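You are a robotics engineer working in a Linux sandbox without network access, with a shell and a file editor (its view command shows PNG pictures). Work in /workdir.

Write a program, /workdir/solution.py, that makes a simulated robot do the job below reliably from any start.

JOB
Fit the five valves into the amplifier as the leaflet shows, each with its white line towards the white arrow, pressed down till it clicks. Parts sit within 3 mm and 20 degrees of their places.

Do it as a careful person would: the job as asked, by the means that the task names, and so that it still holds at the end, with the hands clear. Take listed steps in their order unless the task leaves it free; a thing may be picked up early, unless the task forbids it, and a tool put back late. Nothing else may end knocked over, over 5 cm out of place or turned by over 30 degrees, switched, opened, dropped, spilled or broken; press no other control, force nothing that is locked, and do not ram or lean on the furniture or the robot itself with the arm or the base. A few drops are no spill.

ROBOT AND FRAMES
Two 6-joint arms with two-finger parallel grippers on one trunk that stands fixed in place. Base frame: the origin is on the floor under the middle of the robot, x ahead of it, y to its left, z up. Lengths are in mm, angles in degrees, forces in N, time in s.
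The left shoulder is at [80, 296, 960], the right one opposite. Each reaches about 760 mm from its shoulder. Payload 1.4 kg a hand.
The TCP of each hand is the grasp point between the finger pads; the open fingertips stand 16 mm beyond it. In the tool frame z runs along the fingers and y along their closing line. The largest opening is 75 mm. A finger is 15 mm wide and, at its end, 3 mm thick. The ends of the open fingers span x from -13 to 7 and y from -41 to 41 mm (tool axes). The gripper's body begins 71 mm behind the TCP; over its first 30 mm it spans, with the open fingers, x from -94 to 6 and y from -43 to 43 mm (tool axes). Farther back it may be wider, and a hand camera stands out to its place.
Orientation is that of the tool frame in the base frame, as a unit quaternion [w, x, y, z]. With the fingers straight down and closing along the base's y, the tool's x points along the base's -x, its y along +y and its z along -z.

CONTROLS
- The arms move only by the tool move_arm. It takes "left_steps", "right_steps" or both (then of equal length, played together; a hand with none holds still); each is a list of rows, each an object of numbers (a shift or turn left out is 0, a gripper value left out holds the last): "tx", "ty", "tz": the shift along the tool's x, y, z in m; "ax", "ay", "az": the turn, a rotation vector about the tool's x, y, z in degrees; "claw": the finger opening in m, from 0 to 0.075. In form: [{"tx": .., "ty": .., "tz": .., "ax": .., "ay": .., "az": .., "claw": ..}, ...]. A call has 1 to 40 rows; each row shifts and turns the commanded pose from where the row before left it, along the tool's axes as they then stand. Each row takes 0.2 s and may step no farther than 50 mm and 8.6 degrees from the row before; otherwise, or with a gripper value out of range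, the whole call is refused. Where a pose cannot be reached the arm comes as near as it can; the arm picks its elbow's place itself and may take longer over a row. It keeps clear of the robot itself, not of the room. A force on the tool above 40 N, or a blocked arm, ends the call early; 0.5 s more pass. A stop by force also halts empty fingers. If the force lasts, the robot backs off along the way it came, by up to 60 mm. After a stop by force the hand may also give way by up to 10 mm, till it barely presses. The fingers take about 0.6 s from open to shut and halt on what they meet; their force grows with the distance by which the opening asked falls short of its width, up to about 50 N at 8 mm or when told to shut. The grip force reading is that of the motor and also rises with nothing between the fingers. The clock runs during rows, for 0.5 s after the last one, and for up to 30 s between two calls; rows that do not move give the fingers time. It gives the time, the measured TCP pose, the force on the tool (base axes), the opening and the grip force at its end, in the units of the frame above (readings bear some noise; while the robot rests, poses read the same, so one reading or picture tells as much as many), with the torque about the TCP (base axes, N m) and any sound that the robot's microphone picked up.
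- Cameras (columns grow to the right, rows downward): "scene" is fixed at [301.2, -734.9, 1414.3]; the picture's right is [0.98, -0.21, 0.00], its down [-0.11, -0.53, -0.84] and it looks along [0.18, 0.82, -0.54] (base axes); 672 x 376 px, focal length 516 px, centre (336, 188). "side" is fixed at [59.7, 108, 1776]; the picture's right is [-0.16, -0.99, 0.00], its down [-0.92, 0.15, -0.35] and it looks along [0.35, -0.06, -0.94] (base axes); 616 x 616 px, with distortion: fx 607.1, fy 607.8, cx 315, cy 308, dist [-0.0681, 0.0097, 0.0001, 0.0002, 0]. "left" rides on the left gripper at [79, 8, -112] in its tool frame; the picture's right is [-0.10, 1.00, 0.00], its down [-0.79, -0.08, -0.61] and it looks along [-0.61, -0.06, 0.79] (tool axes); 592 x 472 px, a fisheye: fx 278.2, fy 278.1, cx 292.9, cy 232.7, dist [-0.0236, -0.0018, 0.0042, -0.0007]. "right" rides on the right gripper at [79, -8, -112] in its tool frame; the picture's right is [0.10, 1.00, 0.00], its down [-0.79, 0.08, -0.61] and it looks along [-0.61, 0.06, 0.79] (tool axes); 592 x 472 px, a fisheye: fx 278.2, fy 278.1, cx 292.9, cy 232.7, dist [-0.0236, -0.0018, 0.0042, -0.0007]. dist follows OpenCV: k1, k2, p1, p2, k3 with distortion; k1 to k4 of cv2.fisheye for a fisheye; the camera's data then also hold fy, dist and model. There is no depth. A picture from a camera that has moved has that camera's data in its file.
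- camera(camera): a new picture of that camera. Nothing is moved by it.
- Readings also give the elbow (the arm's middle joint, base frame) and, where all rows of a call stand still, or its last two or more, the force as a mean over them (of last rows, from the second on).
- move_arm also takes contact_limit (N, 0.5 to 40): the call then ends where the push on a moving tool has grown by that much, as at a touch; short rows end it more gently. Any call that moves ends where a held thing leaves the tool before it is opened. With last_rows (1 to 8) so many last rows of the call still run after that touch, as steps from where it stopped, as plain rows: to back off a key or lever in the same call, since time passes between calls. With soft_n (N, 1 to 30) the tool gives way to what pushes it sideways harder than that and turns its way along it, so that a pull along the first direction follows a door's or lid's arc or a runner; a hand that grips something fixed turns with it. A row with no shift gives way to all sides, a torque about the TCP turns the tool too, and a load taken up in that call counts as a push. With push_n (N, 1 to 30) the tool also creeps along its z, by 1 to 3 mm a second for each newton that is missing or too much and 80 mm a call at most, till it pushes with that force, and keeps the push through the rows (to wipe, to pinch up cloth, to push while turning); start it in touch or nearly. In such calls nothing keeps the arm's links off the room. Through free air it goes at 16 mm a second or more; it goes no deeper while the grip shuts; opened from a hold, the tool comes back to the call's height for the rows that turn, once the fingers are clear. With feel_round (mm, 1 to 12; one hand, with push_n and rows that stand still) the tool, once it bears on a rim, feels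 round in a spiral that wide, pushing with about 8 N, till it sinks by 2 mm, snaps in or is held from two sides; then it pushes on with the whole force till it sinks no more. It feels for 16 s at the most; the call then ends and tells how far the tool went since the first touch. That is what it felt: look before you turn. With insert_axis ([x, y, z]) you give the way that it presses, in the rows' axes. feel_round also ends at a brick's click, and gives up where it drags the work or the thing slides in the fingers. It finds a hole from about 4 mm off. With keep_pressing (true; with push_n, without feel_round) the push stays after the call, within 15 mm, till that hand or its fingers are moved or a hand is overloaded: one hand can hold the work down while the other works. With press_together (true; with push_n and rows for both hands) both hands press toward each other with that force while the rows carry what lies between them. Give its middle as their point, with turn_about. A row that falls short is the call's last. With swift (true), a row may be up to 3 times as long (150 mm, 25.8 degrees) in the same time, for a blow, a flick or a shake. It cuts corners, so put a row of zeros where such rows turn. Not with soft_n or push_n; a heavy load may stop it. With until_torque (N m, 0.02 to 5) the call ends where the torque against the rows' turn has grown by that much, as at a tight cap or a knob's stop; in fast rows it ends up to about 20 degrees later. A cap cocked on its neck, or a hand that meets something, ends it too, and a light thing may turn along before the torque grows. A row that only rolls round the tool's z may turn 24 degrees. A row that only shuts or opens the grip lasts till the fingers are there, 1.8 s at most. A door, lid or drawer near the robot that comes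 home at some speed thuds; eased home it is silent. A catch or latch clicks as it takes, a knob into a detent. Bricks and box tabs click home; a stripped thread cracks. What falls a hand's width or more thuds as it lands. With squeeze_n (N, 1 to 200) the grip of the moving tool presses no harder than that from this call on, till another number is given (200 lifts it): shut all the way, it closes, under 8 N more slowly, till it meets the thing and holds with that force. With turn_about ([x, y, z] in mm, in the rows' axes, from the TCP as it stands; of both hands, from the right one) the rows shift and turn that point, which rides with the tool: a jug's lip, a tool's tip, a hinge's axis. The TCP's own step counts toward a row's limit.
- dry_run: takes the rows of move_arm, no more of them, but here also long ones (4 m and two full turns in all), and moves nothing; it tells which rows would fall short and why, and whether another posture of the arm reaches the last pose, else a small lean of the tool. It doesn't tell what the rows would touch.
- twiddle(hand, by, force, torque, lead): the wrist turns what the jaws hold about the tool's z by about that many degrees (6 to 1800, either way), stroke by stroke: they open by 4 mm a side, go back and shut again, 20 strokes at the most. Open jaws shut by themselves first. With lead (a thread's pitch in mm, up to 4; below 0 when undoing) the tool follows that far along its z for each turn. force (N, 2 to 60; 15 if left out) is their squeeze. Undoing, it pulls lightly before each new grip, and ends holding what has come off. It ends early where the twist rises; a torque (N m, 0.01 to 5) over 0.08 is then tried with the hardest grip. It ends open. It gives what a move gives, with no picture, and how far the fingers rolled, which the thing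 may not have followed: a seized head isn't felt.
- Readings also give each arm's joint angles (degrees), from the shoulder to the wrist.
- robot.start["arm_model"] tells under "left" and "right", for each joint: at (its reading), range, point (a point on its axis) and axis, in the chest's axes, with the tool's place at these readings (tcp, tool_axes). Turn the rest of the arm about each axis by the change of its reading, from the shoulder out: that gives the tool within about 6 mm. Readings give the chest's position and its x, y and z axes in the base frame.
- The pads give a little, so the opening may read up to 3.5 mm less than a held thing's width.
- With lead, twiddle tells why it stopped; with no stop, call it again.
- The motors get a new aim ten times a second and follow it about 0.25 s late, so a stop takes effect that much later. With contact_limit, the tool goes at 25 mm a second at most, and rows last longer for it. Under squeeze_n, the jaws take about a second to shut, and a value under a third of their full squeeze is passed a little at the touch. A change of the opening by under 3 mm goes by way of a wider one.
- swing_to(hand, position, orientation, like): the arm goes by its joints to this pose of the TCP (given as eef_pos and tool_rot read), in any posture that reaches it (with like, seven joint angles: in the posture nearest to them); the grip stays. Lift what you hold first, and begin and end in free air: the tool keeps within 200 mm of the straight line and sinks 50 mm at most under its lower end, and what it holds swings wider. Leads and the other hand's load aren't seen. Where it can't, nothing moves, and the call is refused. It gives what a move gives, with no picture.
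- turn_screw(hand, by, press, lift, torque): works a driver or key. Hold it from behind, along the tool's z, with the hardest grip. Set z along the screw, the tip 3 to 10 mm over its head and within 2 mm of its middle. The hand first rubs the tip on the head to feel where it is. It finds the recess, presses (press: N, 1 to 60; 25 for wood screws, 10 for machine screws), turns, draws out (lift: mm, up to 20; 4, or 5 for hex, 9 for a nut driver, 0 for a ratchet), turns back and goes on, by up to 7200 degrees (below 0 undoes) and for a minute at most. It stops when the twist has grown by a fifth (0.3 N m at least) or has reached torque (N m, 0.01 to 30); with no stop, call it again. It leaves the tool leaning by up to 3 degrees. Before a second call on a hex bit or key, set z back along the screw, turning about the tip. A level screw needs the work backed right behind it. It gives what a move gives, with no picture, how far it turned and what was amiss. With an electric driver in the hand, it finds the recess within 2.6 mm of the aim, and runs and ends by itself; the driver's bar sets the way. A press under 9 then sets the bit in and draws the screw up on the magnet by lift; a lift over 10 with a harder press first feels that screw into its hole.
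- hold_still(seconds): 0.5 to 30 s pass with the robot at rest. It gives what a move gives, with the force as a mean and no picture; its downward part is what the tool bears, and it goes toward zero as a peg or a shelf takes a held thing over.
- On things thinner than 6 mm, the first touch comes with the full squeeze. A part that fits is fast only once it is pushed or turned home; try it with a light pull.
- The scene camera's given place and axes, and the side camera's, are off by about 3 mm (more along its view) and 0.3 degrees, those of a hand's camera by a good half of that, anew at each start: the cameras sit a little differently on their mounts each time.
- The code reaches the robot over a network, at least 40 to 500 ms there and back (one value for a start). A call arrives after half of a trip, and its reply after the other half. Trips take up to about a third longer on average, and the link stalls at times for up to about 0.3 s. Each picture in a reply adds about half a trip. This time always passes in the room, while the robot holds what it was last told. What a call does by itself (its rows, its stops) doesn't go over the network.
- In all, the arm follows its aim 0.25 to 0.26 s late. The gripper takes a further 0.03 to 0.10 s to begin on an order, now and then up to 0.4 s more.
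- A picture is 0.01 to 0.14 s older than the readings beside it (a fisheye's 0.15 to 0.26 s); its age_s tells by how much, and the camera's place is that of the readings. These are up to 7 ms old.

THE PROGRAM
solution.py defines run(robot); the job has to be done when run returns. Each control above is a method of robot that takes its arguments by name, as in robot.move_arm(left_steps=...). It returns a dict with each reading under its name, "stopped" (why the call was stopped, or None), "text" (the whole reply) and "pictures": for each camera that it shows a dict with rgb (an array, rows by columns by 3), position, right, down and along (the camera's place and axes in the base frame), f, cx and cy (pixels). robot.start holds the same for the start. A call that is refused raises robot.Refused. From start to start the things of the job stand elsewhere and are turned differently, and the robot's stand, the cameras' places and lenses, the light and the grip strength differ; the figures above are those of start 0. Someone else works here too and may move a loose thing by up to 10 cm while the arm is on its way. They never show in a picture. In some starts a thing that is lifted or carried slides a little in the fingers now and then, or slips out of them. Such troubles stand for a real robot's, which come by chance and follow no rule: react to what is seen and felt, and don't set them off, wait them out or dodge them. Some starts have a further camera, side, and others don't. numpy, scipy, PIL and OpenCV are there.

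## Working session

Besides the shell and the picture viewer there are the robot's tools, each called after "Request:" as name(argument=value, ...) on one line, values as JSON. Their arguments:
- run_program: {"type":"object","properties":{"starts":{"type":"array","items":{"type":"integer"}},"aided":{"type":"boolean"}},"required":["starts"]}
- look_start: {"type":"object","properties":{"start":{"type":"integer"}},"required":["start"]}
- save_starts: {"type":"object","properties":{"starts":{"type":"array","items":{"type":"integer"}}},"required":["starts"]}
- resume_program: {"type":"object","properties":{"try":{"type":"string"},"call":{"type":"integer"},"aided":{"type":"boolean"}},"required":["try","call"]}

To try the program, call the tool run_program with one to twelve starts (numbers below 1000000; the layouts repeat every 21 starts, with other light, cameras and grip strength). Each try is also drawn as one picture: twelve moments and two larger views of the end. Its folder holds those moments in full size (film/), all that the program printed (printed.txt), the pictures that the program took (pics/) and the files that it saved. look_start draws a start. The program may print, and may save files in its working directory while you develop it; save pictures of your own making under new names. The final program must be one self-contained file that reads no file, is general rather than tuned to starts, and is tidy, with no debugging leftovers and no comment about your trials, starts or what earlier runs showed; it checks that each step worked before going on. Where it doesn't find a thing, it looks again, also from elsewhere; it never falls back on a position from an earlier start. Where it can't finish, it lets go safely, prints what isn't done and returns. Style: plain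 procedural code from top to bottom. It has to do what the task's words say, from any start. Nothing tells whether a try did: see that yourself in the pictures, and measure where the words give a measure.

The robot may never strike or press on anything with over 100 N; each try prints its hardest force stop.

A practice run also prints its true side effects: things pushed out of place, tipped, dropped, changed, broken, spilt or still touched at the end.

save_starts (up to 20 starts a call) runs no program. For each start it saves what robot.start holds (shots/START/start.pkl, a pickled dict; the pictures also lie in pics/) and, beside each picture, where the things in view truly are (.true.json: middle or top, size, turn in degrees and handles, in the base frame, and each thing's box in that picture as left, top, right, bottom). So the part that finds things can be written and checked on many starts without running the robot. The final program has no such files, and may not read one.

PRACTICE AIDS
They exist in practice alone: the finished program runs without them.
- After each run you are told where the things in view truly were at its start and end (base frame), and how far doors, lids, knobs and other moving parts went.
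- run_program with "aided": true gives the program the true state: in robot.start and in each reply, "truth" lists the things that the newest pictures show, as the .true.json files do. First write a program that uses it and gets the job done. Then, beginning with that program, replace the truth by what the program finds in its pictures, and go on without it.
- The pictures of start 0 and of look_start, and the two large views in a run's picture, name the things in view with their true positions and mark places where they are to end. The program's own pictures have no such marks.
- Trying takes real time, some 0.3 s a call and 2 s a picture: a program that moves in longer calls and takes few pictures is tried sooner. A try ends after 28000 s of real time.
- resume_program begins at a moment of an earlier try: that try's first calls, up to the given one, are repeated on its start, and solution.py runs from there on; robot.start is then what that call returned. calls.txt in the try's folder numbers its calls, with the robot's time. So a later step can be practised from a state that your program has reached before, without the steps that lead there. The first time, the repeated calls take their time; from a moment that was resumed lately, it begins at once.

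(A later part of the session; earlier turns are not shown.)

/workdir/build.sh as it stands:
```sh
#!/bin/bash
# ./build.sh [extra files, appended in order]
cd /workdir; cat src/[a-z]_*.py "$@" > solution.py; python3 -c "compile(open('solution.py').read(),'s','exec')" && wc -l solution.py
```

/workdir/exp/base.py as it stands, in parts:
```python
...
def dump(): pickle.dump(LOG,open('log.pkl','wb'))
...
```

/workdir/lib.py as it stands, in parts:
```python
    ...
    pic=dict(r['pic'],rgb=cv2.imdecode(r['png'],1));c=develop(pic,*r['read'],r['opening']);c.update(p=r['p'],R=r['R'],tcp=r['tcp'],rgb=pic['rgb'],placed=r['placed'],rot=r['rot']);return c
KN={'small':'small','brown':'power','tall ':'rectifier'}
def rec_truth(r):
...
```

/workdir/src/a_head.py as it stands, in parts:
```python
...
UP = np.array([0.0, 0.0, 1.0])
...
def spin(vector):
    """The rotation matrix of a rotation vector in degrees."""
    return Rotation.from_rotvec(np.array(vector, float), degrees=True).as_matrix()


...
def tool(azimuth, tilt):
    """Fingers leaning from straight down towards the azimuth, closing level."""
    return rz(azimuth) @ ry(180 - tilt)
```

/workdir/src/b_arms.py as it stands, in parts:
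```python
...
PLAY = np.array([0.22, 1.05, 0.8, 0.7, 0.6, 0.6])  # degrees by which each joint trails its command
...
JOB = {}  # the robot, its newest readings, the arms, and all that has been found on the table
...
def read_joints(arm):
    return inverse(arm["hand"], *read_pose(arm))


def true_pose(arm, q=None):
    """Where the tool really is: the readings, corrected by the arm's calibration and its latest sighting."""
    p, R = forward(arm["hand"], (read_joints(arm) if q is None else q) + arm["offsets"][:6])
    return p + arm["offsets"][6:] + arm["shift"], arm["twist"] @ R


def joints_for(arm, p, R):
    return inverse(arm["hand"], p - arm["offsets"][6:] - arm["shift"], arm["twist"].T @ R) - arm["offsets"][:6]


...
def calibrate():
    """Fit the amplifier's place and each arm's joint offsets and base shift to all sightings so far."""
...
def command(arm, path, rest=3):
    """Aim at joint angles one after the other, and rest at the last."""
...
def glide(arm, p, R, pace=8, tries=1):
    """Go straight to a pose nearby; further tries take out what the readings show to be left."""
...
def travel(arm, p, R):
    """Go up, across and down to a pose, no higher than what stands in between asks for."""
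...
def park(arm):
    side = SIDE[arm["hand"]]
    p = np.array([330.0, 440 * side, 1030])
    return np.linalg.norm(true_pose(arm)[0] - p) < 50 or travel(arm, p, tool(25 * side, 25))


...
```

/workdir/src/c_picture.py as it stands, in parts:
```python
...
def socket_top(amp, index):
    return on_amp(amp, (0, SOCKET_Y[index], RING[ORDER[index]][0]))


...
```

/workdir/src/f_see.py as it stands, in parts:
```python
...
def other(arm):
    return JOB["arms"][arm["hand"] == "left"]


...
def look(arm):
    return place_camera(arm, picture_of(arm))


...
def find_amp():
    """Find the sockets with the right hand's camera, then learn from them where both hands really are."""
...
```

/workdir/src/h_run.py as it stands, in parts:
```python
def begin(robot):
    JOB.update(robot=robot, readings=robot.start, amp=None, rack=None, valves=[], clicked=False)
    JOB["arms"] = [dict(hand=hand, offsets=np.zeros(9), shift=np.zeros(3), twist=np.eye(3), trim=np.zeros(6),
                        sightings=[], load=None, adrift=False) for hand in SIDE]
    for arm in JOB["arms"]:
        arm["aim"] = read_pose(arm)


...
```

```bash
cd /workdir
for s in 72 76; do echo $s; grep -E "TRY|HEARD|STOP" runs/017_start$s/log.txt | sed 's/  */ /g; s/TRY //; s/rectifier/rect/; s/dyaw 0 //; s/\[ /[/g; s/ yaw -[0-9]*//g; s/touch c/T/; s/pressed c/P/; s/tilt /t/g' | cut -d' ' -f3- | cut -c1-130; done
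```

```text
72
small foot [-1.6 0.6 1.3] [0.4 -0.8] T [-0.3 1. ] t1 z 822 | P [-0.3 -0. ] t1 z 818 | 
small foot [-2.5 1.8 0.4] [0.5 -0.4] T [-2.3 2. ] t1 z 821 | P [-3.3 2. ] t1 z 820 | 
small foot [1.7 0.1 7. ] [0.1 0.2] T [1.7 0. ] t1 z 827 | P [-3.3 3. ] t0 z 820 | 
small foot [-1.5 0.6 4.1] [0.3 -0.4] T [-1.3 1. ] t1 z 824 | P [-5.3 3. ] t1 z 820 | 
small foot [-0.9 -0.8 5.7] [0. -0.2] T [-0.3 -0. ] t1 z 827 | P [-6.3 2. ] t1 z 820 | 
small foot [-0.7 3.7 0.8] [0.7 -0.7] T [0.7 4. ] t1 z 820 | P [0.7 4. ] t1 z 820 | 
small foot [2.1 2.3 4. ] [0.4 -0.4] T [1.7 2. ] t1 z 825 | P [-0.3 -0. ] t1 z 817 | IN
small foot [-1.5 2.6 5.1] [0. -0.3] T [-0.3 3. ] t1 z 827 | P [-7.3 4. ] t1 z 820 | 
small foot [-2.4 -3.4 3.5] [0.2 -0.3] T [-1.3 -3. ] t1 z 825 | P [-4.3 -2. ] t0 z 820 | 
small dyaw -25 foot [0. 0.3 4.4] [0.3 -0.3] T [0.7 0. ] t1 z 826 | P [-4.3 3. ] t1 z 820 | 
small dyaw 25 foot [-30.5 20.8 -1.2] [0.9 -0.5] T [-30.4 20.8] t0 z 819 | P [-32.4 23.8] t1 z 811 | IN
small dyaw -25 foot [-0.3 1.6 3.4] [0.6 -0.5] T [0.7 1. ] t1 z 824 | P [-3.3 2. ] t1 z 820 | 
76
small foot [-0.3 -0.6 6.3] [-0.1 0.1] T [-0.3 0. ] t1 z 828 | P [-6.3 5. ] t2 z 820 | 
small foot [1. -0.5 3.1] [0.3 -0.4] T [2.7 -0. ] t0 z 824 | P [-0.3 0. ] t1 z 817 | IN
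small foot [2.6 -1.4 5.1] [0.2 -0. ] T [2.7 -1. ] t1 z 826 | P [-1.3 3. ] t1 z 820 | 
small foot [2.2 0.2 2.2] [-0. -0.3] T [2.7 -0. ] t1 z 823 | P [-0.3 0. ] t1 z 818 | 
small foot [-0.2 -0.3 2.8] [0.1 -0.3] T [0.7 -0. ] t1 z 823 | P [-2.3 2. ] t1 z 820 | 
small foot [-0.9 0.1 -0.7] [0.9 -1. ] T [0.7 -0. ] t2 z 820 | P [0.7 -0. ] t1 z 817 | IN
small foot [-0.7 -0.4 5.8] [0.1 -0.2] T [-0.3 0. ] t1 z 826 | P [-3.3 3. ] t1 z 820 | 
small foot [-1.1 -1.9 1.1] [0.8 -0.6] T [-0.3 -2. ] t1 z 822 | P [-0.3 0. ] t1 z 817 | IN
small foot [5. 1.2 3.5] [0.5 -0.3] T [5.7 2. ] t0 z 825 | P [3.7 4. ] t0 z 820 | 
small dyaw 14 foot [-17.5 15.9 -5.2] [1.3 -1. ] T [-16.3 15. ] t1 z 816 | P [-18.3 18. ] t2 z 811 | IN
small dyaw -25 foot [-0. 0.4 4.2] [0.5 -0.2] T [0.7 -0. ] t0 z 826 | P [-4.3 4. ] t1 z 820 | 
small dyaw -14 foot [1.2 0.4 0.8] [0.3 -0.2] T [1.7 -0. ] t0 z 822 | P [-0.3 0. ] t1 z 819 | 
HEARD snap
small foot [-0.5 -1.4 -1.2] [0.5 -0.2] T [-1.3 -2. ] t0 z 819 | P [-0.3 -1. ] t2 z 818 | 
small foot [-0.5 -3.1 3.6] [-0.1 0.2] T [-0.3 -3. ] t1 z 825 | P [-1.3 -0. ] t3 z 818 | 
small foot [-3. -0.8 3.2] [0.1 -0.1] T [-3.3 -1. ] t2 z 823 | P [-4.3 1. ] t2 z 819 | 
small foot [-2.4 -1. 7.2] [0. -0.1] T [-1.3 -0. ] t3 z 828 | P [-6.3 4. ] t2 z 820 | 
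small foot [2.6 -1.8 8.8] [-0.3 0.7] T [1.7 -1. ] t3 z 826 | P [-1.3 -0. ] t1 z 817 | IN
small foot [2.1 -1.7 6.2] [0. -0.1] T [2.7 -1. ] t2 z 826 | P [-0.3 -0. ] t1 z 818 | 
small foot [-0.2 1.2 5.7] [0. -0.] T [-0.3 1. ] t2 z 827 | P [-3.3 5. ] t1 z 820 | 
small foot [-3.1 1.4 2.2] [0.7 -0.5] T [-2.3 1. ] t1 z 823 | P [-3.3 3. ] t1 z 820 | 
small foot [-0.2 -0.3 3.5] [-0. -0.1] T [-0.3 -1. ] t2 z 824 | P [-1.3 -0. ] t2 z 819 | 
small dyaw 14 foot [-15.2 14.4 -5.5] [1.1 -1.1] T [-13.3 14. ] t2 z 813 | P [-12.3 14. ] t2 z 813 | IN
small dyaw 25 foot [-38.6 33.8 2.4] [0.3 -0.5] T [-38.3 34. ] t2 z 824 | P [-42.3 39. ] t3 z 811 | IN
small dyaw 14 foot [-10.9 9.8 -0.1] [0.2 -0.4] T [-10.3 10. ] t2 z 820 | P [-11.3 11. ] t3 z 819 | 
HEARD snap
power foot [1.8 3. 1.2] [0.4 0.1] T [2.7 3. ] t1 z 825 | P [0.7 1. ] t1 z 821 | IN
power foot [-0.5 -3.9 -0.3] [0.9 0.5] T [-0.3 -3. ] t1 z 823 | P [-0.3 -3. ] t1 z 823 | 
power foot [1.7 0.7 3.9] [0.7 0.1] T [1.7 1. ] t1 z 827 | P [-0.3 1. ] t1 z 822 | 
power foot [-2.3 2.4 3.3] [0.3 0.1] T [-2.3 3. ] t1 z 827 | P [-5.3 2. ] t1 z 823 | 
power foot [0.3 -0.5 2.3] [0.4 0. ] T [0.7 0. ] t1 z 826 | P [-2.3 -1. ] t1 z 823 | 
power foot [-2.5 -2.4 1.2] [0.6 0.4] T [-2.3 -2. ] t1 z 824 | P [-2.3 -2. ] t1 z 824 | 
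power foot [-2.8 -0.8 2.5] [0.4 0.1] T [-2.3 -1. ] t1 z 826 | P [-5.3 -2. ] t1 z 824 | 
power foot [-1.8 -2.7 1.4] [0.6 0.2] T [-2.3 -2. ] t1 z 825 | P [-3.3 -3. ] t1 z 823 | 
foot [2. -0.6 0.4] [1. 0.3] T [2.7 0. ] t1 z 824 | P [0.7 0. ] t2 z 820 | IN
dyaw -14 foot [0.8 -0.5 -1.1] [0.6 0.4] T [0.7 0. ] t2 z 823 | P [0.7 0. ] t2 z 821 | IN
dyaw -25 foot [-4. -1.7 0.5] [1.2 0.5] T [-3.3 -1. ] t2 z 823 | P [-3.3 -1. ] t2 z 823 | 
dyaw 25 foot [-1.3 -2.9 2.1] [0.8 0.5] T [-1.3 -2. ] t1 z 825 | P [-2.3 -3. ] t2 z 823 | 
snap
foot [-2.1 -1. -0.6] [1. 0.5] T [-2.3 -1. ] t0 z 823 | P [-1.3 -0. ] t1 z 822 | 
foot [-2.6 -0.1 -0.3] [1. -0.] T [-2.3 -0. ] t0 z 823 | P [-1.3 -0. ] t1 z 821 | IN
foot [0.2 0.3 0.8] [0.8 0.2] T [0.7 1. ] t1 z 824 | P [-0.3 -0. ] t0 z 822 | 
foot [0.2 -3.3 0.8] [0.9 0.3] T [0.7 -3. ] t1 z 824 | P [-1.3 -1. ] t1 z 821 | IN
foot [1.8 0. 0.3] [0.8 0.2] T [0.7 1. ] t0 z 824 | P [-0.3 -0. ] t0 z 822 | 
foot [-2. -3.8 0.6] [0.9 0.1] T [-2.3 -4. ] t0 z 824 | P [-2.3 -4. ] t0 z 824 | 
foot [-1.2 -0.6 0.6] [0.8 0.3] T [-2.3 -0. ] t0 z 824 | P [-1.3 -0. ] t1 z 822 | 
foot [-1.1 3.6 0. ] [1.1 0.1] T [-1.3 3. ] t0 z 824 | P [-1.3 3. ] t0 z 824 | 
foot [-2.5 0.1 0.7] [1. 0.1] T [-2.3 -0. ] t0 z 824 | P [-1.3 -0. ] t2 z 821 | IN
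dyaw -25 foot [-2.3 -0.4 -0.3] [0.8 0.3] T [-1.3 -0. ] t2 z 822 | P [-1.3 -0. ] t2 z 820 | IN
dyaw -25 foot [-0.4 -0.1 -0.6] [0.9 0.2] T [-0.3 -0. ] t0 z 823 | P [-0.3 -0. ] t0 z 821 | IN
dyaw -14 foot [-0.4 -0.1 1.4] [1. 0.1] T [-0.3 -0. ] t1 z 825 | P [-1.3 -0. ] t1 z 822 | 
snap
foot [-0.3 -3.8 0.6] [0.9 0.2] T [-1.3 -4. ] t2 z 823 | P [-1.3 -4. ] t2 z 823 | 
foot [-2.3 -1.8 0.8] [0.8 0.1] T [-2.3 -1. ] t2 z 823 | P [-2.3 -2. ] t2 z 823 | 
foot [0.1 -2.2 1.4] [1. 0.1] T [-0.3 -2. ] t2 z 824 | P [-1.3 -2. ] t2 z 823 | 
foot [0.8 -1.4 0.3] [1. 0.4] T [-0.3 -1. ] t2 z 823 | P [0.7 0. ] t1 z 821 | IN
foot [-1.1 -4.1 0.9] [0.7 0.1] T [-0.3 -3. ] t2 z 823 | P [-0.3 -3. ] t2 z 823 | 
foot [-3.3 -0. 2.2] [0.7 0.3] T [-3.3 -0. ] t2 z 824 | P [-4.3 -0. ] t2 z 823 | 
foot [0.3 -2. 2.5] [0.8 0. ] T [-1.3 -2. ] t1 z 826 | P [-3.3 -2. ] t2 z 823 | 
foot [3.3 -1.2 0.2] [0.9 -0. ] T [2.7 -1. ] t1 z 823 | P [0.7 0. ] t1 z 821 | IN
foot [0.4 -3.3 0.9] [1. 0.2] T [-0.3 -3. ] t2 z 824 | P [-0.3 -3. ] t2 z 823 | 
dyaw -14 foot [1.9 0.3 -0. ] [0.6 -0. ] T [1.7 1. ] t2 z 822 | P [1.7 1. ] t2 z 820 | IN
dyaw -25 foot [0.3 0.9 4.1] [0.1 0. ] T [-0.3 -0. ] t1 z 826 | P [-3.3 -0. ] t2 z 823 | 
dyaw -25 foot [-0.8 0.8 0.6] [0.8 0.3] T [-1.3 -0. ] t2 z 823 | P [0.7 1. ] t1 z 822 | 
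snap
```

```bash
cd /workdir
cat > exp/e11.py <<'E'


import pickle
def run(robot):
    begin(robot);find_amp();L=[];rnd=np.random.default_rng(1);calibrate()
    for arm,i,az,t in ((JOB['arms'][1],2,10,32),(JOB['arms'][0],0,10,42)):
        park(other(arm));calibrate()
        p0,R0=socket_top(JOB['amp'],i)+70*UP,tool(az,t);travel(arm,p0,R0);look(arm);g=(-55*UP)@R0
        def foot(): p,R=true_pose(arm);return p+R@g
        for name in 'ACEF':
          for n in range(3):
            goal=p0+rnd.normal(0,2,3)-55*UP;R=spin(rnd.normal(0,.7,3))@R0;errs=[]
            aim=joints_for(arm,goal-R@g,R);lead=arm['trim'].copy()
            way=joints_for(arm,goal-R@g,R)-joints_for(arm,goal-R@g+12*UP,R)
            way=np.where(way<0,-1,1)*np.maximum(np.abs(way),[.5,1,1,1,1,1]);corr=np.zeros(6)
            for j in range(5):
                q=joints_for(arm,goal-R@g,R)
                if j: corr+=(.7 if name=='C' else .8)*(q-read_joints(arm))
                if name=='A': glide(arm,goal-R@g,R)
                if name=='C': command(arm,[aim+corr+lead+PLAY*[1,1,-1,1,1,1]*a for a in (1.8,-1.6,1.4,-1.2,1,-.8,0) for k in range(2)])
                if name in 'EF':
                    s=np.sign(way)*PLAY;b=aim+corr+lead
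                    command(arm,[b-way-s,b-way-s,b-way-s,b-way]+[b+s-way*x for x in ((.66,.33,0) if name=='E' else (.85,.7,.55,.4,.25,.1,0))])
                e0=foot()-goal;look(arm);e=foot()-goal;errs.append((e0,e))
            L.append((arm['hand'],name,np.array(errs)))
    pickle.dump(L,open('log.pkl','wb'))
E
./build.sh exp/e11.py
```

```text
998 solution.py
```

Request:
run_program(starts=[64,82])

```text
start 64: the program ran to its end; ended at 535 s after 272 calls; force stops 0; side effects: none; picture: runs/018_start64/film.png
truly, at the start (base frame, mm): small preamp valve middle [387.0, 138.0, 809.0], turned -65.0 degrees; small preamp valve middle [386.0, 248.0, 809.0], turned -120.0 degrees; brown based power valve middle [333.0, 313.0, 803.0], turned 63.0 degrees; brown based power valve middle [317.0, 138.0, 803.0], turned 95.0 degrees; tall rectifier valve middle [565.0, 172.0, 814.0], turned -140.0 degrees; valve rack middle [431.0, 196.0, 774.0], turned -90.0 degrees; valve amplifier middle [550.0, -100.0, 815.0], turned -90.0 degrees; memory stick middle [595.0, 385.0, 764.0], turned 70.0 degrees
truly, at the end (base frame, mm): small preamp valve middle [387.0, 138.0, 809.0], turned -65.0 degrees; small preamp valve middle [386.0, 248.0, 809.0], turned -120.0 degrees; brown based power valve middle [333.0, 313.0, 803.0], turned 63.0 degrees; brown based power valve middle [317.0, 138.0, 803.0], turned 95.0 degrees; tall rectifier valve middle [565.0, 172.0, 814.0], turned -140.0 degrees; valve amplifier middle [550.0, -100.0, 815.0], turned -90.0 degrees; amplifier leaflet middle [775.0, -40.0, 893.0], turned -90.0 degrees; valve rack middle [431.0, 196.0, 774.0], turned -90.0 degrees; drive pedal footswitch middle [594.0,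 -315.0, 806.0], slid to -0.0 (shut 0.0, open 2.0); drive gain knob middle [666.0, -298.0, 803.0], turned to 135.0 degrees (shut 0.0, open 270.0); echo pedal footswitch middle [594.0, -435.0, 806.0], slid to -0.0 (shut 0.0, open 2.0); drive pedal middle [630.0, -315.0, 778.0], turned -90.0 degrees; drive tone knob middle [666.0, -332.0, 803.0], turned to 135.0 degrees (shut 0.0, open 270.0); echo pedal middle [630.0, -435.0, 778.0], turned -90.0 degrees; patch lead plug middle [699.0, -331.0, 778.0], turned -90.0 degrees; echo mix knob middle [666.0, -452.0, 803.0], turned to 135.0 degrees (shut 0.0, open 270.0)
truly, parts that move: drive pedal footswitch slides from 0 (shut) to 2 (open) mm: -0 at the start, -0 to -0 on the way, -0 at the end; drive gain knob turns from 0 (shut) to 270 (open) degrees: 135 at the start, 135 to 135 on the way, 135 at the end; drive tone knob turns from 0 (shut) to 270 (open) degrees: 135 at the start, 135 to 135 on the way, 135 at the end; echo pedal footswitch slides from 0 (shut) to 2 (open) mm: -0 at the start, -0 to -0 on the way, -0 at the end; echo time knob turns from 0 (shut) to 270 (open) degrees: 135 at the start, 135 to 135 on the way, 135 at the end; echo mix knob turns from 0 (shut) to 270 (open) degrees: 135 at the start, 135 to 135 on the way, 135 at the end

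start 82: the program ran to its end; ended at 461 s after 272 calls; force stops 0; side effects: none; picture: runs/018_start82/film.png
truly, at the start (base frame, mm): small preamp valve middle [468.0, 116.0, 809.0], turned -51.0 degrees; small preamp valve middle [442.0, 223.0, 809.0], turned -106.0 degrees; brown based power valve middle [327.0, 245.0, 803.0], turned 172.0 degrees; brown based power valve middle [339.0, 130.0, 803.0], turned 63.0 degrees; tall rectifier valve middle [399.0, 286.0, 814.0], turned -140.0 degrees; valve rack middle [498.0, 183.0, 774.0], turned -76.0 degrees; valve amplifier middle [550.0, -100.0, 815.0], turned -90.0 degrees; memory stick middle [595.0, 385.0, 764.0], turned 70.0 degrees
truly, at the end (base frame, mm): small preamp valve middle [468.0, 116.0, 809.0], turned -51.0 degrees; small preamp valve middle [442.0, 223.0, 809.0], turned -106.0 degrees; brown based power valve middle [327.0, 245.0, 803.0], turned 172.0 degrees; brown based power valve middle [339.0, 130.0, 803.0], turned 63.0 degrees; tall rectifier valve middle [399.0, 286.0, 814.0], turned -140.0 degrees; valve amplifier middle [550.0, -100.0, 815.0], turned -90.0 degrees; valve rack middle [498.0, 183.0, 774.0], turned -76.0 degrees; amplifier leaflet middle [775.0, -40.0, 893.0], turned -90.0 degrees; drive pedal footswitch middle [594.0, -315.0, 806.0], slid to -0.0 (shut 0.0, open 2.0); drive gain knob middle [666.0, -298.0, 803.0], turned to 135.0 degrees (shut 0.0, open 270.0); drive pedal middle [630.0, -315.0, 778.0], turned -90.0 degrees; echo pedal footswitch middle [594.0, -435.0, 806.0], slid to -0.0 (shut 0.0, open 2.0); drive tone knob middle [666.0, -332.0, 803.0], turned to 135.0 degrees (shut 0.0, open 270.0); patch lead plug middle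 [699.0, -331.0, 778.0], turned -90.0 degrees; echo pedal middle [630.0, -435.0, 778.0], turned -90.0 degrees; echo mix knob middle [666.0, -452.0, 803.0], turned to 135.0 degrees (shut 0.0, open 270.0)
truly, parts that move: mouse button slides from 0 (shut) to 1 (open) mm: -0 at the start, -0 to -0 on the way, -0 at the end; scroll wheel turns from 0 (shut) to 360 (open) degrees: 0 at the start, 0 to 0 on the way, 0 at the end; forward arrow key slides from 0 (shut) to 2 (open) mm: -0 at the start, -0 to -0 on the way, -0 at the end; drive pedal footswitch slides from 0 (shut) to 2 (open) mm: -0 at the start, -0 to -0 on the way, -0 at the end; drive gain knob turns from 0 (shut) to 270 (open) degrees: 135 at the start, 135 to 135 on the way, 135 at the end; drive tone knob turns from 0 (shut) to 270 (open) degrees: 135 at the start, 135 to 135 on the way, 135 at the end; echo pedal footswitch slides from 0 (shut) to 2 (open) mm: -0 at the start, -0 to -0 on the way, -0 at the end; echo mix knob turns from 0 (shut) to 270 (open) degrees: 135 at the start, 135 to 135 on the way, 135 at the end
```

```bash
cd /workdir; ls; ls runs; cat exp/e11.py
```

```text
build.sh
edges.py
exp
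kin.py
lib.py
m.png
m1.png
m_leaf.png
m_scene.png
m_side.png
mock.py
mont.py
pics
runs
shots
solution.py
src
start0
summ.py
summ2.py
summ3.py
t1.pkl
t1.py
t10.py
t11.py
t12.py
t13.py
t14.py
t15.py
t16.pkl
t16.py
t17.pkl
t17.py
t18.py
t19.py
t2.py
t20.py
t21.py
t22.py
t23.py
t3.py
t4.py
t5.py
t6.py
t7.py
t8.py
t9.pkl
t9.py
vis.py
003_start0
004_start1
004_start3
004_start6
004_start7
005_start3
005_start6
005_start7
006_start0
006_start4
007_start4
008_start4
009_start4
010_start16
011_start3
012_start3
013_start16
014_start42
014_start45
014_start47
014_start48
014_start50
014_start52
014_start60
014_start61
015_start63
015_start66
015_start79
016_start67
016_start68
017_start70
017_start72
017_start76
017_start80
018_start64
018_start82


import pickle
def run(robot):
    begin(robot);find_amp();L=[];rnd=np.random.default_rng(1);calibrate()
    for arm,i,az,t in ((JOB['arms'][1],2,10,32),(JOB['arms'][0],0,10,42)):
        park(other(arm));calibrate()
        p0,R0=socket_top(JOB['amp'],i)+70*UP,tool(az,t);travel(arm,p0,R0);look(arm);g=(-55*UP)@R0
        def foot(): p,R=true_pose(arm);return p+R@g
        for name in 'ACEF':
          for n in range(3):
            goal=p0+rnd.normal(0,2,3)-55*UP;R=spin(rnd.normal(0,.7,3))@R0;errs=[]
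            aim=joints_for(arm,goal-R@g,R);lead=arm['trim'].copy()
            way=joints_for(arm,goal-R@g,R)-joints_for(arm,goal-R@g+12*UP,R)
            way=np.where(way<0,-1,1)*np.maximum(np.abs(way),[.5,1,1,1,1,1]);corr=np.zeros(6)
            for j in range(5):
                q=joints_for(arm,goal-R@g,R)
                if j: corr+=(.7 if name=='C' else .8)*(q-read_joints(arm))
                if name=='A': glide(arm,goal-R@g,R)
                if name=='C': command(arm,[aim+corr+lead+PLAY*[1,1,-1,1,1,1]*a for a in (1.8,-1.6,1.4,-1.2,1,-.8,0) for k in range(2)])
                if name in 'EF':
                    s=np.sign(way)*PLAY;b=aim+corr+lead
                    command(arm,[b-way-s,b-way-s,b-way-s,b-way]+[b+s-way*x for x in ((.66,.33,0) if name=='E' else (.85,.7,.55,.4,.25,.1,0))])
                e0=foot()-goal;look(arm);e=foot()-goal;errs.append((e0,e))
            L.append((arm['hand'],name,np.array(errs)))
    pickle.dump(L,open('log.pkl','wb'))
```

```bash
cd /workdir; cat src/a_head.py src/b_arms.py
```

```text
"""Fit five valves into the amplifier, in the leaflet's order, white lines towards the arrows.

Lengths are in mm and angles in degrees, in the robot's base frame. All seeing is done with the
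two hand cameras, by fitting outline models of the amplifier and the valves to their pictures.
"""
import cv2
import numpy as np
from scipy.ndimage import map_coordinates, maximum_filter
from scipy.optimize import least_squares
from scipy.spatial.transform import Rotation

UP = np.array([0.0, 0.0, 1.0])
TABLE, RACK_TOP, RACK_SEAT, CHASSIS = 760.0, 788.0, 781.0, 812.8

# The sockets V1 to V5: the valve that the leaflet shows in each, and its place along the row.
ORDER = ["small", "small", "power", "power", "rectifier"]
SOCKET_Y = [100.0, 58.0, 8.0, -44.0, -97.0]
RING = {"small": (820.0, 11.5, 7.07), "power": (824.2, 16.1, 10.6), "rectifier": (824.2, 16.1, 10.6)}

# Each valve from its pins up. Outlines are (height, radius) along the glass, the getter dome and
# the base; rims are the circles of the mica discs and the base; line is where the white line runs.
SHAPE = {
    "small": dict(
        height=56, radius=10.5, width=19.8, grip=46, lying=(10.5, 0),
        outlines=[[(7.5, 8.5), (10, 10.3), (46, 10.3), (50, 9.0), (53.5, 5.8), (55.3, 2)],
                  [(47, 8.3), (50.5, 7.2), (53, 4.8)], [(24, 6.8), (36, 6.8)]],
        rims=[(47, 8.3), (39.5, 8.3), (21, 8.3), (7.5, 8.5)], line=(14, 44, 10.5)),
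    "power": dict(
        height=87, radius=16, width=27.6, grip=72, lying=(15, -2),
        outlines=[[(34, 14.2), (74, 14.2), (80, 12.3), (84.5, 7.8), (86.7, 2)],
                  [(76.5, 12.3), (81, 9.5), (84, 5.5)], [(12, 15.5), (31.5, 15.5)]],
        rims=[(76.5, 12.3), (65.5, 12.3), (39, 12.3), (31.5, 15.5), (12, 15.5)], line=(14, 29, 16)),
    "rectifier": dict(
        height=108, radius=21.5, width=41, grip=74, lying=(22, 6),
        outlines=[[(33, 14.8), (45, 18), (58, 21), (65, 21.4), (72, 20.8), (82, 18.5), (92, 16),
                   (100, 12.5), (105, 7.5), (107.5, 2)],
                  [(99, 13), (103, 9.8), (106, 5.5)], [(12, 15.8), (31, 15.8)]],
        rims=[(99, 13), (88, 12.7), (38, 12.7), (31, 15.8), (12, 15.8)], line=(14, 29, 16.2)),
}


# ---------------------------------------------------------------- geometry

def spin(vector):
    """The rotation matrix of a rotation vector in degrees."""
    return Rotation.from_rotvec(np.array(vector, float), degrees=True).as_matrix()


def spin_of(matrix):
    return Rotation.from_matrix(matrix).as_rotvec(degrees=True)


def rx(angle):
    c, s = np.cos(np.radians(angle)), np.sin(np.radians(angle))
    return np.array([[1, 0, 0], [0, c, -s], [0, s, c]])


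def ry(angle):
    c, s = np.cos(np.radians(angle)), np.sin(np.radians(angle))
    return np.array([[c, 0, s], [0, 1, 0], [-s, 0, c]])


def rz(angle):
    c, s = np.cos(np.radians(angle)), np.sin(np.radians(angle))
    return np.array([[c, -s, 0], [s, c, 0], [0, 0, 1]])


def unit(v):
    return v / (np.linalg.norm(v, axis=-1, keepdims=True) + 1e-9)


def heading(angle):
    """The level unit vector (or vectors) of a compass angle."""
    a = np.radians(angle)
    return np.stack([np.cos(a), np.sin(a), 0 * a], -1)


def bearing(v):
    return np.degrees(np.arctan2(v[1], v[0]))


def wrap(angle):
    return (angle + 180) % 360 - 180


def tool(azimuth, tilt):
    """Fingers leaning from straight down towards the azimuth, closing level."""
    return rz(azimuth) @ ry(180 - tilt)



def align(a, b):
    """The smallest rotation that takes direction a to direction b."""
    normal = np.cross(a, b)
    return spin(unit(normal) * np.degrees(np.arctan2(np.linalg.norm(normal), a @ b)))


# ---------------------------------------------------------------- the arms

SIDE = {"left": 1, "right": -1}
LOWEST, HIGHEST = np.array([-148, -88, 24, -88, 2, -118]), np.array([173, 118, 175, 88, 178, 118])
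PLAY = np.array([0.22, 1.05, 0.8, 0.7, 0.6, 0.6])  # degrees by which each joint trails its command
STIFFNESS = np.array([80, 80, 80, 10, 10, 10])  # N m per radian
JOB = {}  # the robot, its newest readings, the arms, and all that has been found on the table


def forward(hand, q):
    """The tool's pose at six joint angles."""
    s = SIDE[hand]
    R = rz(-s * q[0])
    p = (60, 300 * s, 960) + R @ (20, 0, 0)
    for bend, link in ((q[1], (0, 0, 264)), (q[2] - 90, (245, 0, 60)), (q[3], (74, 0, 0))):
        R = R @ ry(bend)
        p = p + R @ link
    R = R @ rz(s * (q[4] - 90)) @ rx(-s * q[5])
    return p + R @ (166.3, 0, -44), R @ ry(90)


def inverse(hand, p, R):
    """The joint angles for a pose of the tool; out of reach, those of the stretched arm."""
    s, upper, fore = SIDE[hand], 264, np.hypot(245, 60)
    wrist = p - R @ (44, 0, 166.3) - (60, 300 * s, 960)
    M = rz(-bearing(wrist)) @ R @ ry(-90)
    pitch, yaw = bearing((M[0, 0], -M[2, 0])), np.degrees(np.arcsin(np.clip(M[1, 0], -1, 1)))
    roll = bearing((rz(-yaw) @ ry(-pitch) @ M)[1:, 1])
    out = np.hypot(*wrist[:2]) - 20 - 74 * np.cos(np.radians(pitch))
    up = wrist[2] + 74 * np.sin(np.radians(pitch))
    d = np.clip(np.hypot(out, up), 40, upper + fore - 0.01)
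    shoulder = bearing((up, out)) - np.degrees(np.arccos((upper ** 2 + d * d - fore ** 2) / (2 * upper * d)))
    elbow = 180 + bearing((245, 60)) - np.degrees(np.arccos((upper ** 2 + fore ** 2 - d * d) / (2 * upper * fore)))
    return np.array([-s * bearing(wrist), shoulder, elbow, pitch - shoulder - elbow + 90, 90 + s * yaw, -s * roll])


def margin(q):
    return min((q - LOWEST).min(), (HIGHEST - q).min())


def reading(arm, name):
    return JOB["readings"][arm["hand"] + "_" + name]


def read_pose(arm):
    w, x, y, z = reading(arm, "tool_rot")
    return np.array(reading(arm, "eef_pos"), float), Rotation.from_quat([x, y, z, w]).as_matrix()


def read_joints(arm):
    return inverse(arm["hand"], *read_pose(arm))


def true_pose(arm, q=None):
    """Where the tool really is: the readings, corrected by the arm's calibration and its latest sighting."""
    p, R = forward(arm["hand"], (read_joints(arm) if q is None else q) + arm["offsets"][:6])
    return p + arm["offsets"][6:] + arm["shift"], arm["twist"] @ R


def joints_for(arm, p, R):
    return inverse(arm["hand"], p - arm["offsets"][6:] - arm["shift"], arm["twist"].T @ R) - arm["offsets"][:6]


def within_reach(arm, p, R):
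    """Joint angles for a pose, which is drawn towards the shoulder if the arm would be too stretched."""
    inwards = unit(((60, 300 * SIDE[arm["hand"]], 0) - p) * (1, 1, 0))
    for drawn in range(0, 100, 2):
        q = joints_for(arm, p + drawn * inwards, R)
        if q[2] > LOWEST[2] + 8:
            break
    return np.clip(q, LOWEST + 5, HIGHEST - 5)


def calibrate():
    """Fit the amplifier's place and each arm's joint offsets and base shift to all sightings so far."""
    amp, arms = JOB["amp"], JOB["arms"]

    def misfit(x):
        amp.update(xy=x[:2], yaw=x[2])
        parts = []
        for arm, offsets in zip(arms, x[3:].reshape(2, 9)):
            arm.update(offsets=offsets, shift=np.zeros(3), twist=np.eye(3))
            parts.append(offsets / (1, 1.5, 2, 2.5, 2.5, 2.5, 4, 4, 4))
            for q, place, attitude in arm["sightings"]:
                p, R = true_pose(arm, q)
                parts += [(p - on_amp(amp, place)) / 3, spin_of(R @ (rz(x[2]) @ attitude).T)]
        return np.concatenate(parts)

    guess = np.r_[amp["xy"], amp["yaw"], arms[0]["offsets"], arms[1]["offsets"]]
    misfit(least_squares(misfit, guess, loss="soft_l1", f_scale=2, x_scale="jac", max_nfev=8).x)


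def play_rows(arm, rows, **options):
    """Run rows of one arm; False if the robot stopped them."""
    for i in range(0, len(rows), 40):
        JOB["readings"] = JOB["robot"].move_arm(**{arm["hand"] + "_steps": rows[i:i + 40]}, **options)
        JOB["clicked"] |= "snap" in str(JOB["readings"].get("heard"))
        if JOB["readings"]["stopped"]:
            arm.update(aim=read_pose(arm), adrift=True)
            return False
    return True


def command(arm, path, rest=3):
    """Aim at joint angles one after the other, and rest at the last."""
    rows = []
    for q in path:
        (p0, R0), (p, R) = arm["aim"], forward(arm["hand"], q)
        turn = spin_of(R0.T @ R)
        n = 1 + int(max(np.linalg.norm(p - p0) / 45, np.linalg.norm(turn) / 8))
        for i in range(n):
            shift = (p - p0) @ R0 @ spin(turn * i / n) / n / 1000
            rows.append(dict(zip(("tx", "ty", "tz", "ax", "ay", "az"), map(float, [*shift, *turn / n]))))
        arm["aim"] = (p, R)
    return play_rows(arm, rows + [{}] * rest)


def follow(arm, path, rest=3):
    """Go through joint angles, leading each joint by its play so that it really gets there."""
    way = np.clip(np.diff([read_joints(arm), *path], axis=0) / 0.08, -1, 1)
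    aims = path + arm["trim"] + PLAY * way
    if not command(arm, aims, rest):
        return False
    if rest:
        arm["trim"] = np.clip(arm["trim"] + 0.3 * (path[-1] - read_joints(arm)) * np.abs(way[-1]), -0.6, 0.6)
    return True


def straight(arm, start, end, pace):
    """Joint angles along the straight line between two poses."""
    (p0, R0), (p, R) = start, end
    turn = spin_of(R @ R0.T)
    n = 1 + int(max(np.linalg.norm(p - p0) / pace, np.linalg.norm(turn) * 4 / pace))
    return [within_reach(arm, p0 + s * (p - p0), spin(s * turn) @ R0) for s in np.arange(1, n + 1) / n]


def glide(arm, p, R, pace=8, tries=1):
    """Go straight to a pose nearby; further tries take out what the readings show to be left."""
    for _ in range(tries):
        if not follow(arm, np.array(straight(arm, true_pose(arm), (p, R), pace))):
            return False
        if np.linalg.norm(true_pose(arm)[0] - p) < 0.6:
            break
    return True


def rise(arm, height, pace=8):
    p, R = true_pose(arm)
    return glide(arm, p + height * UP, R, pace)


def travel(arm, p, R):
    """Go up, across and down to a pose, no higher than what stands in between asks for."""
    start, things = true_pose(arm), obstacles()
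    for level in np.arange(max(start[0][2], p[2]), 1100, 15).tolist() + [1100]:
        top, over = (np.r_[start[0][:2], level], start[1]), (np.r_[p[:2], level], R)
        a, b = within_reach(arm, *top), within_reach(arm, *over)
        across = np.linspace(a, b, 2 + int(np.max(np.abs(b - a) / (3.5, 3.5, 3.5, 6, 6, 6))))
        points = np.vstack([hand_points(arm, reading(arm, "gripper_width")), load_points(arm)])
        if all(clearance(points, *true_pose(arm, q), things) > 20 for q in across):
            break
    if not follow(arm, np.array(straight(arm, start, top, 20)), rest=0):
        return False
    if arm["adrift"]:
        # After a stop the robot's aim is known only roughly; a swing sets it anew.
        x, y, z, w = Rotation.from_matrix(arm["aim"][1]).as_quat().tolist()
        try:
            JOB["readings"] = JOB["robot"].swing_to(hand=arm["hand"], position=arm["aim"][0].tolist(), orientation=[w, x, y, z])
            arm["adrift"] = False
        except JOB["robot"].Refused:
            pass
    return follow(arm, np.array([*across[1:], *straight(arm, over, (p, R), 15)]))


def park(arm):
    side = SIDE[arm["hand"]]
    p = np.array([330.0, 440 * side, 1030])
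    return np.linalg.norm(true_pose(arm)[0] - p) < 50 or travel(arm, p, tool(25 * side, 25))


def set_opening(arm, width):
    return play_rows(arm, [{"claw": float(np.clip(width, 0, 75)) / 1000}] * (6 if width == 0 else 4), squeeze_n=40)


def leaning(arm, q, force):
    """The aim at which the soft joints, held at q, press with this force (N)."""
    p = forward(arm["hand"], q)[0]
    levers = np.array([forward(arm["hand"], q + np.degrees(1e-4) * e)[0] - p for e in np.eye(6)]) / 0.1
    return q + np.degrees(levers @ force / STIFFNESS)
```

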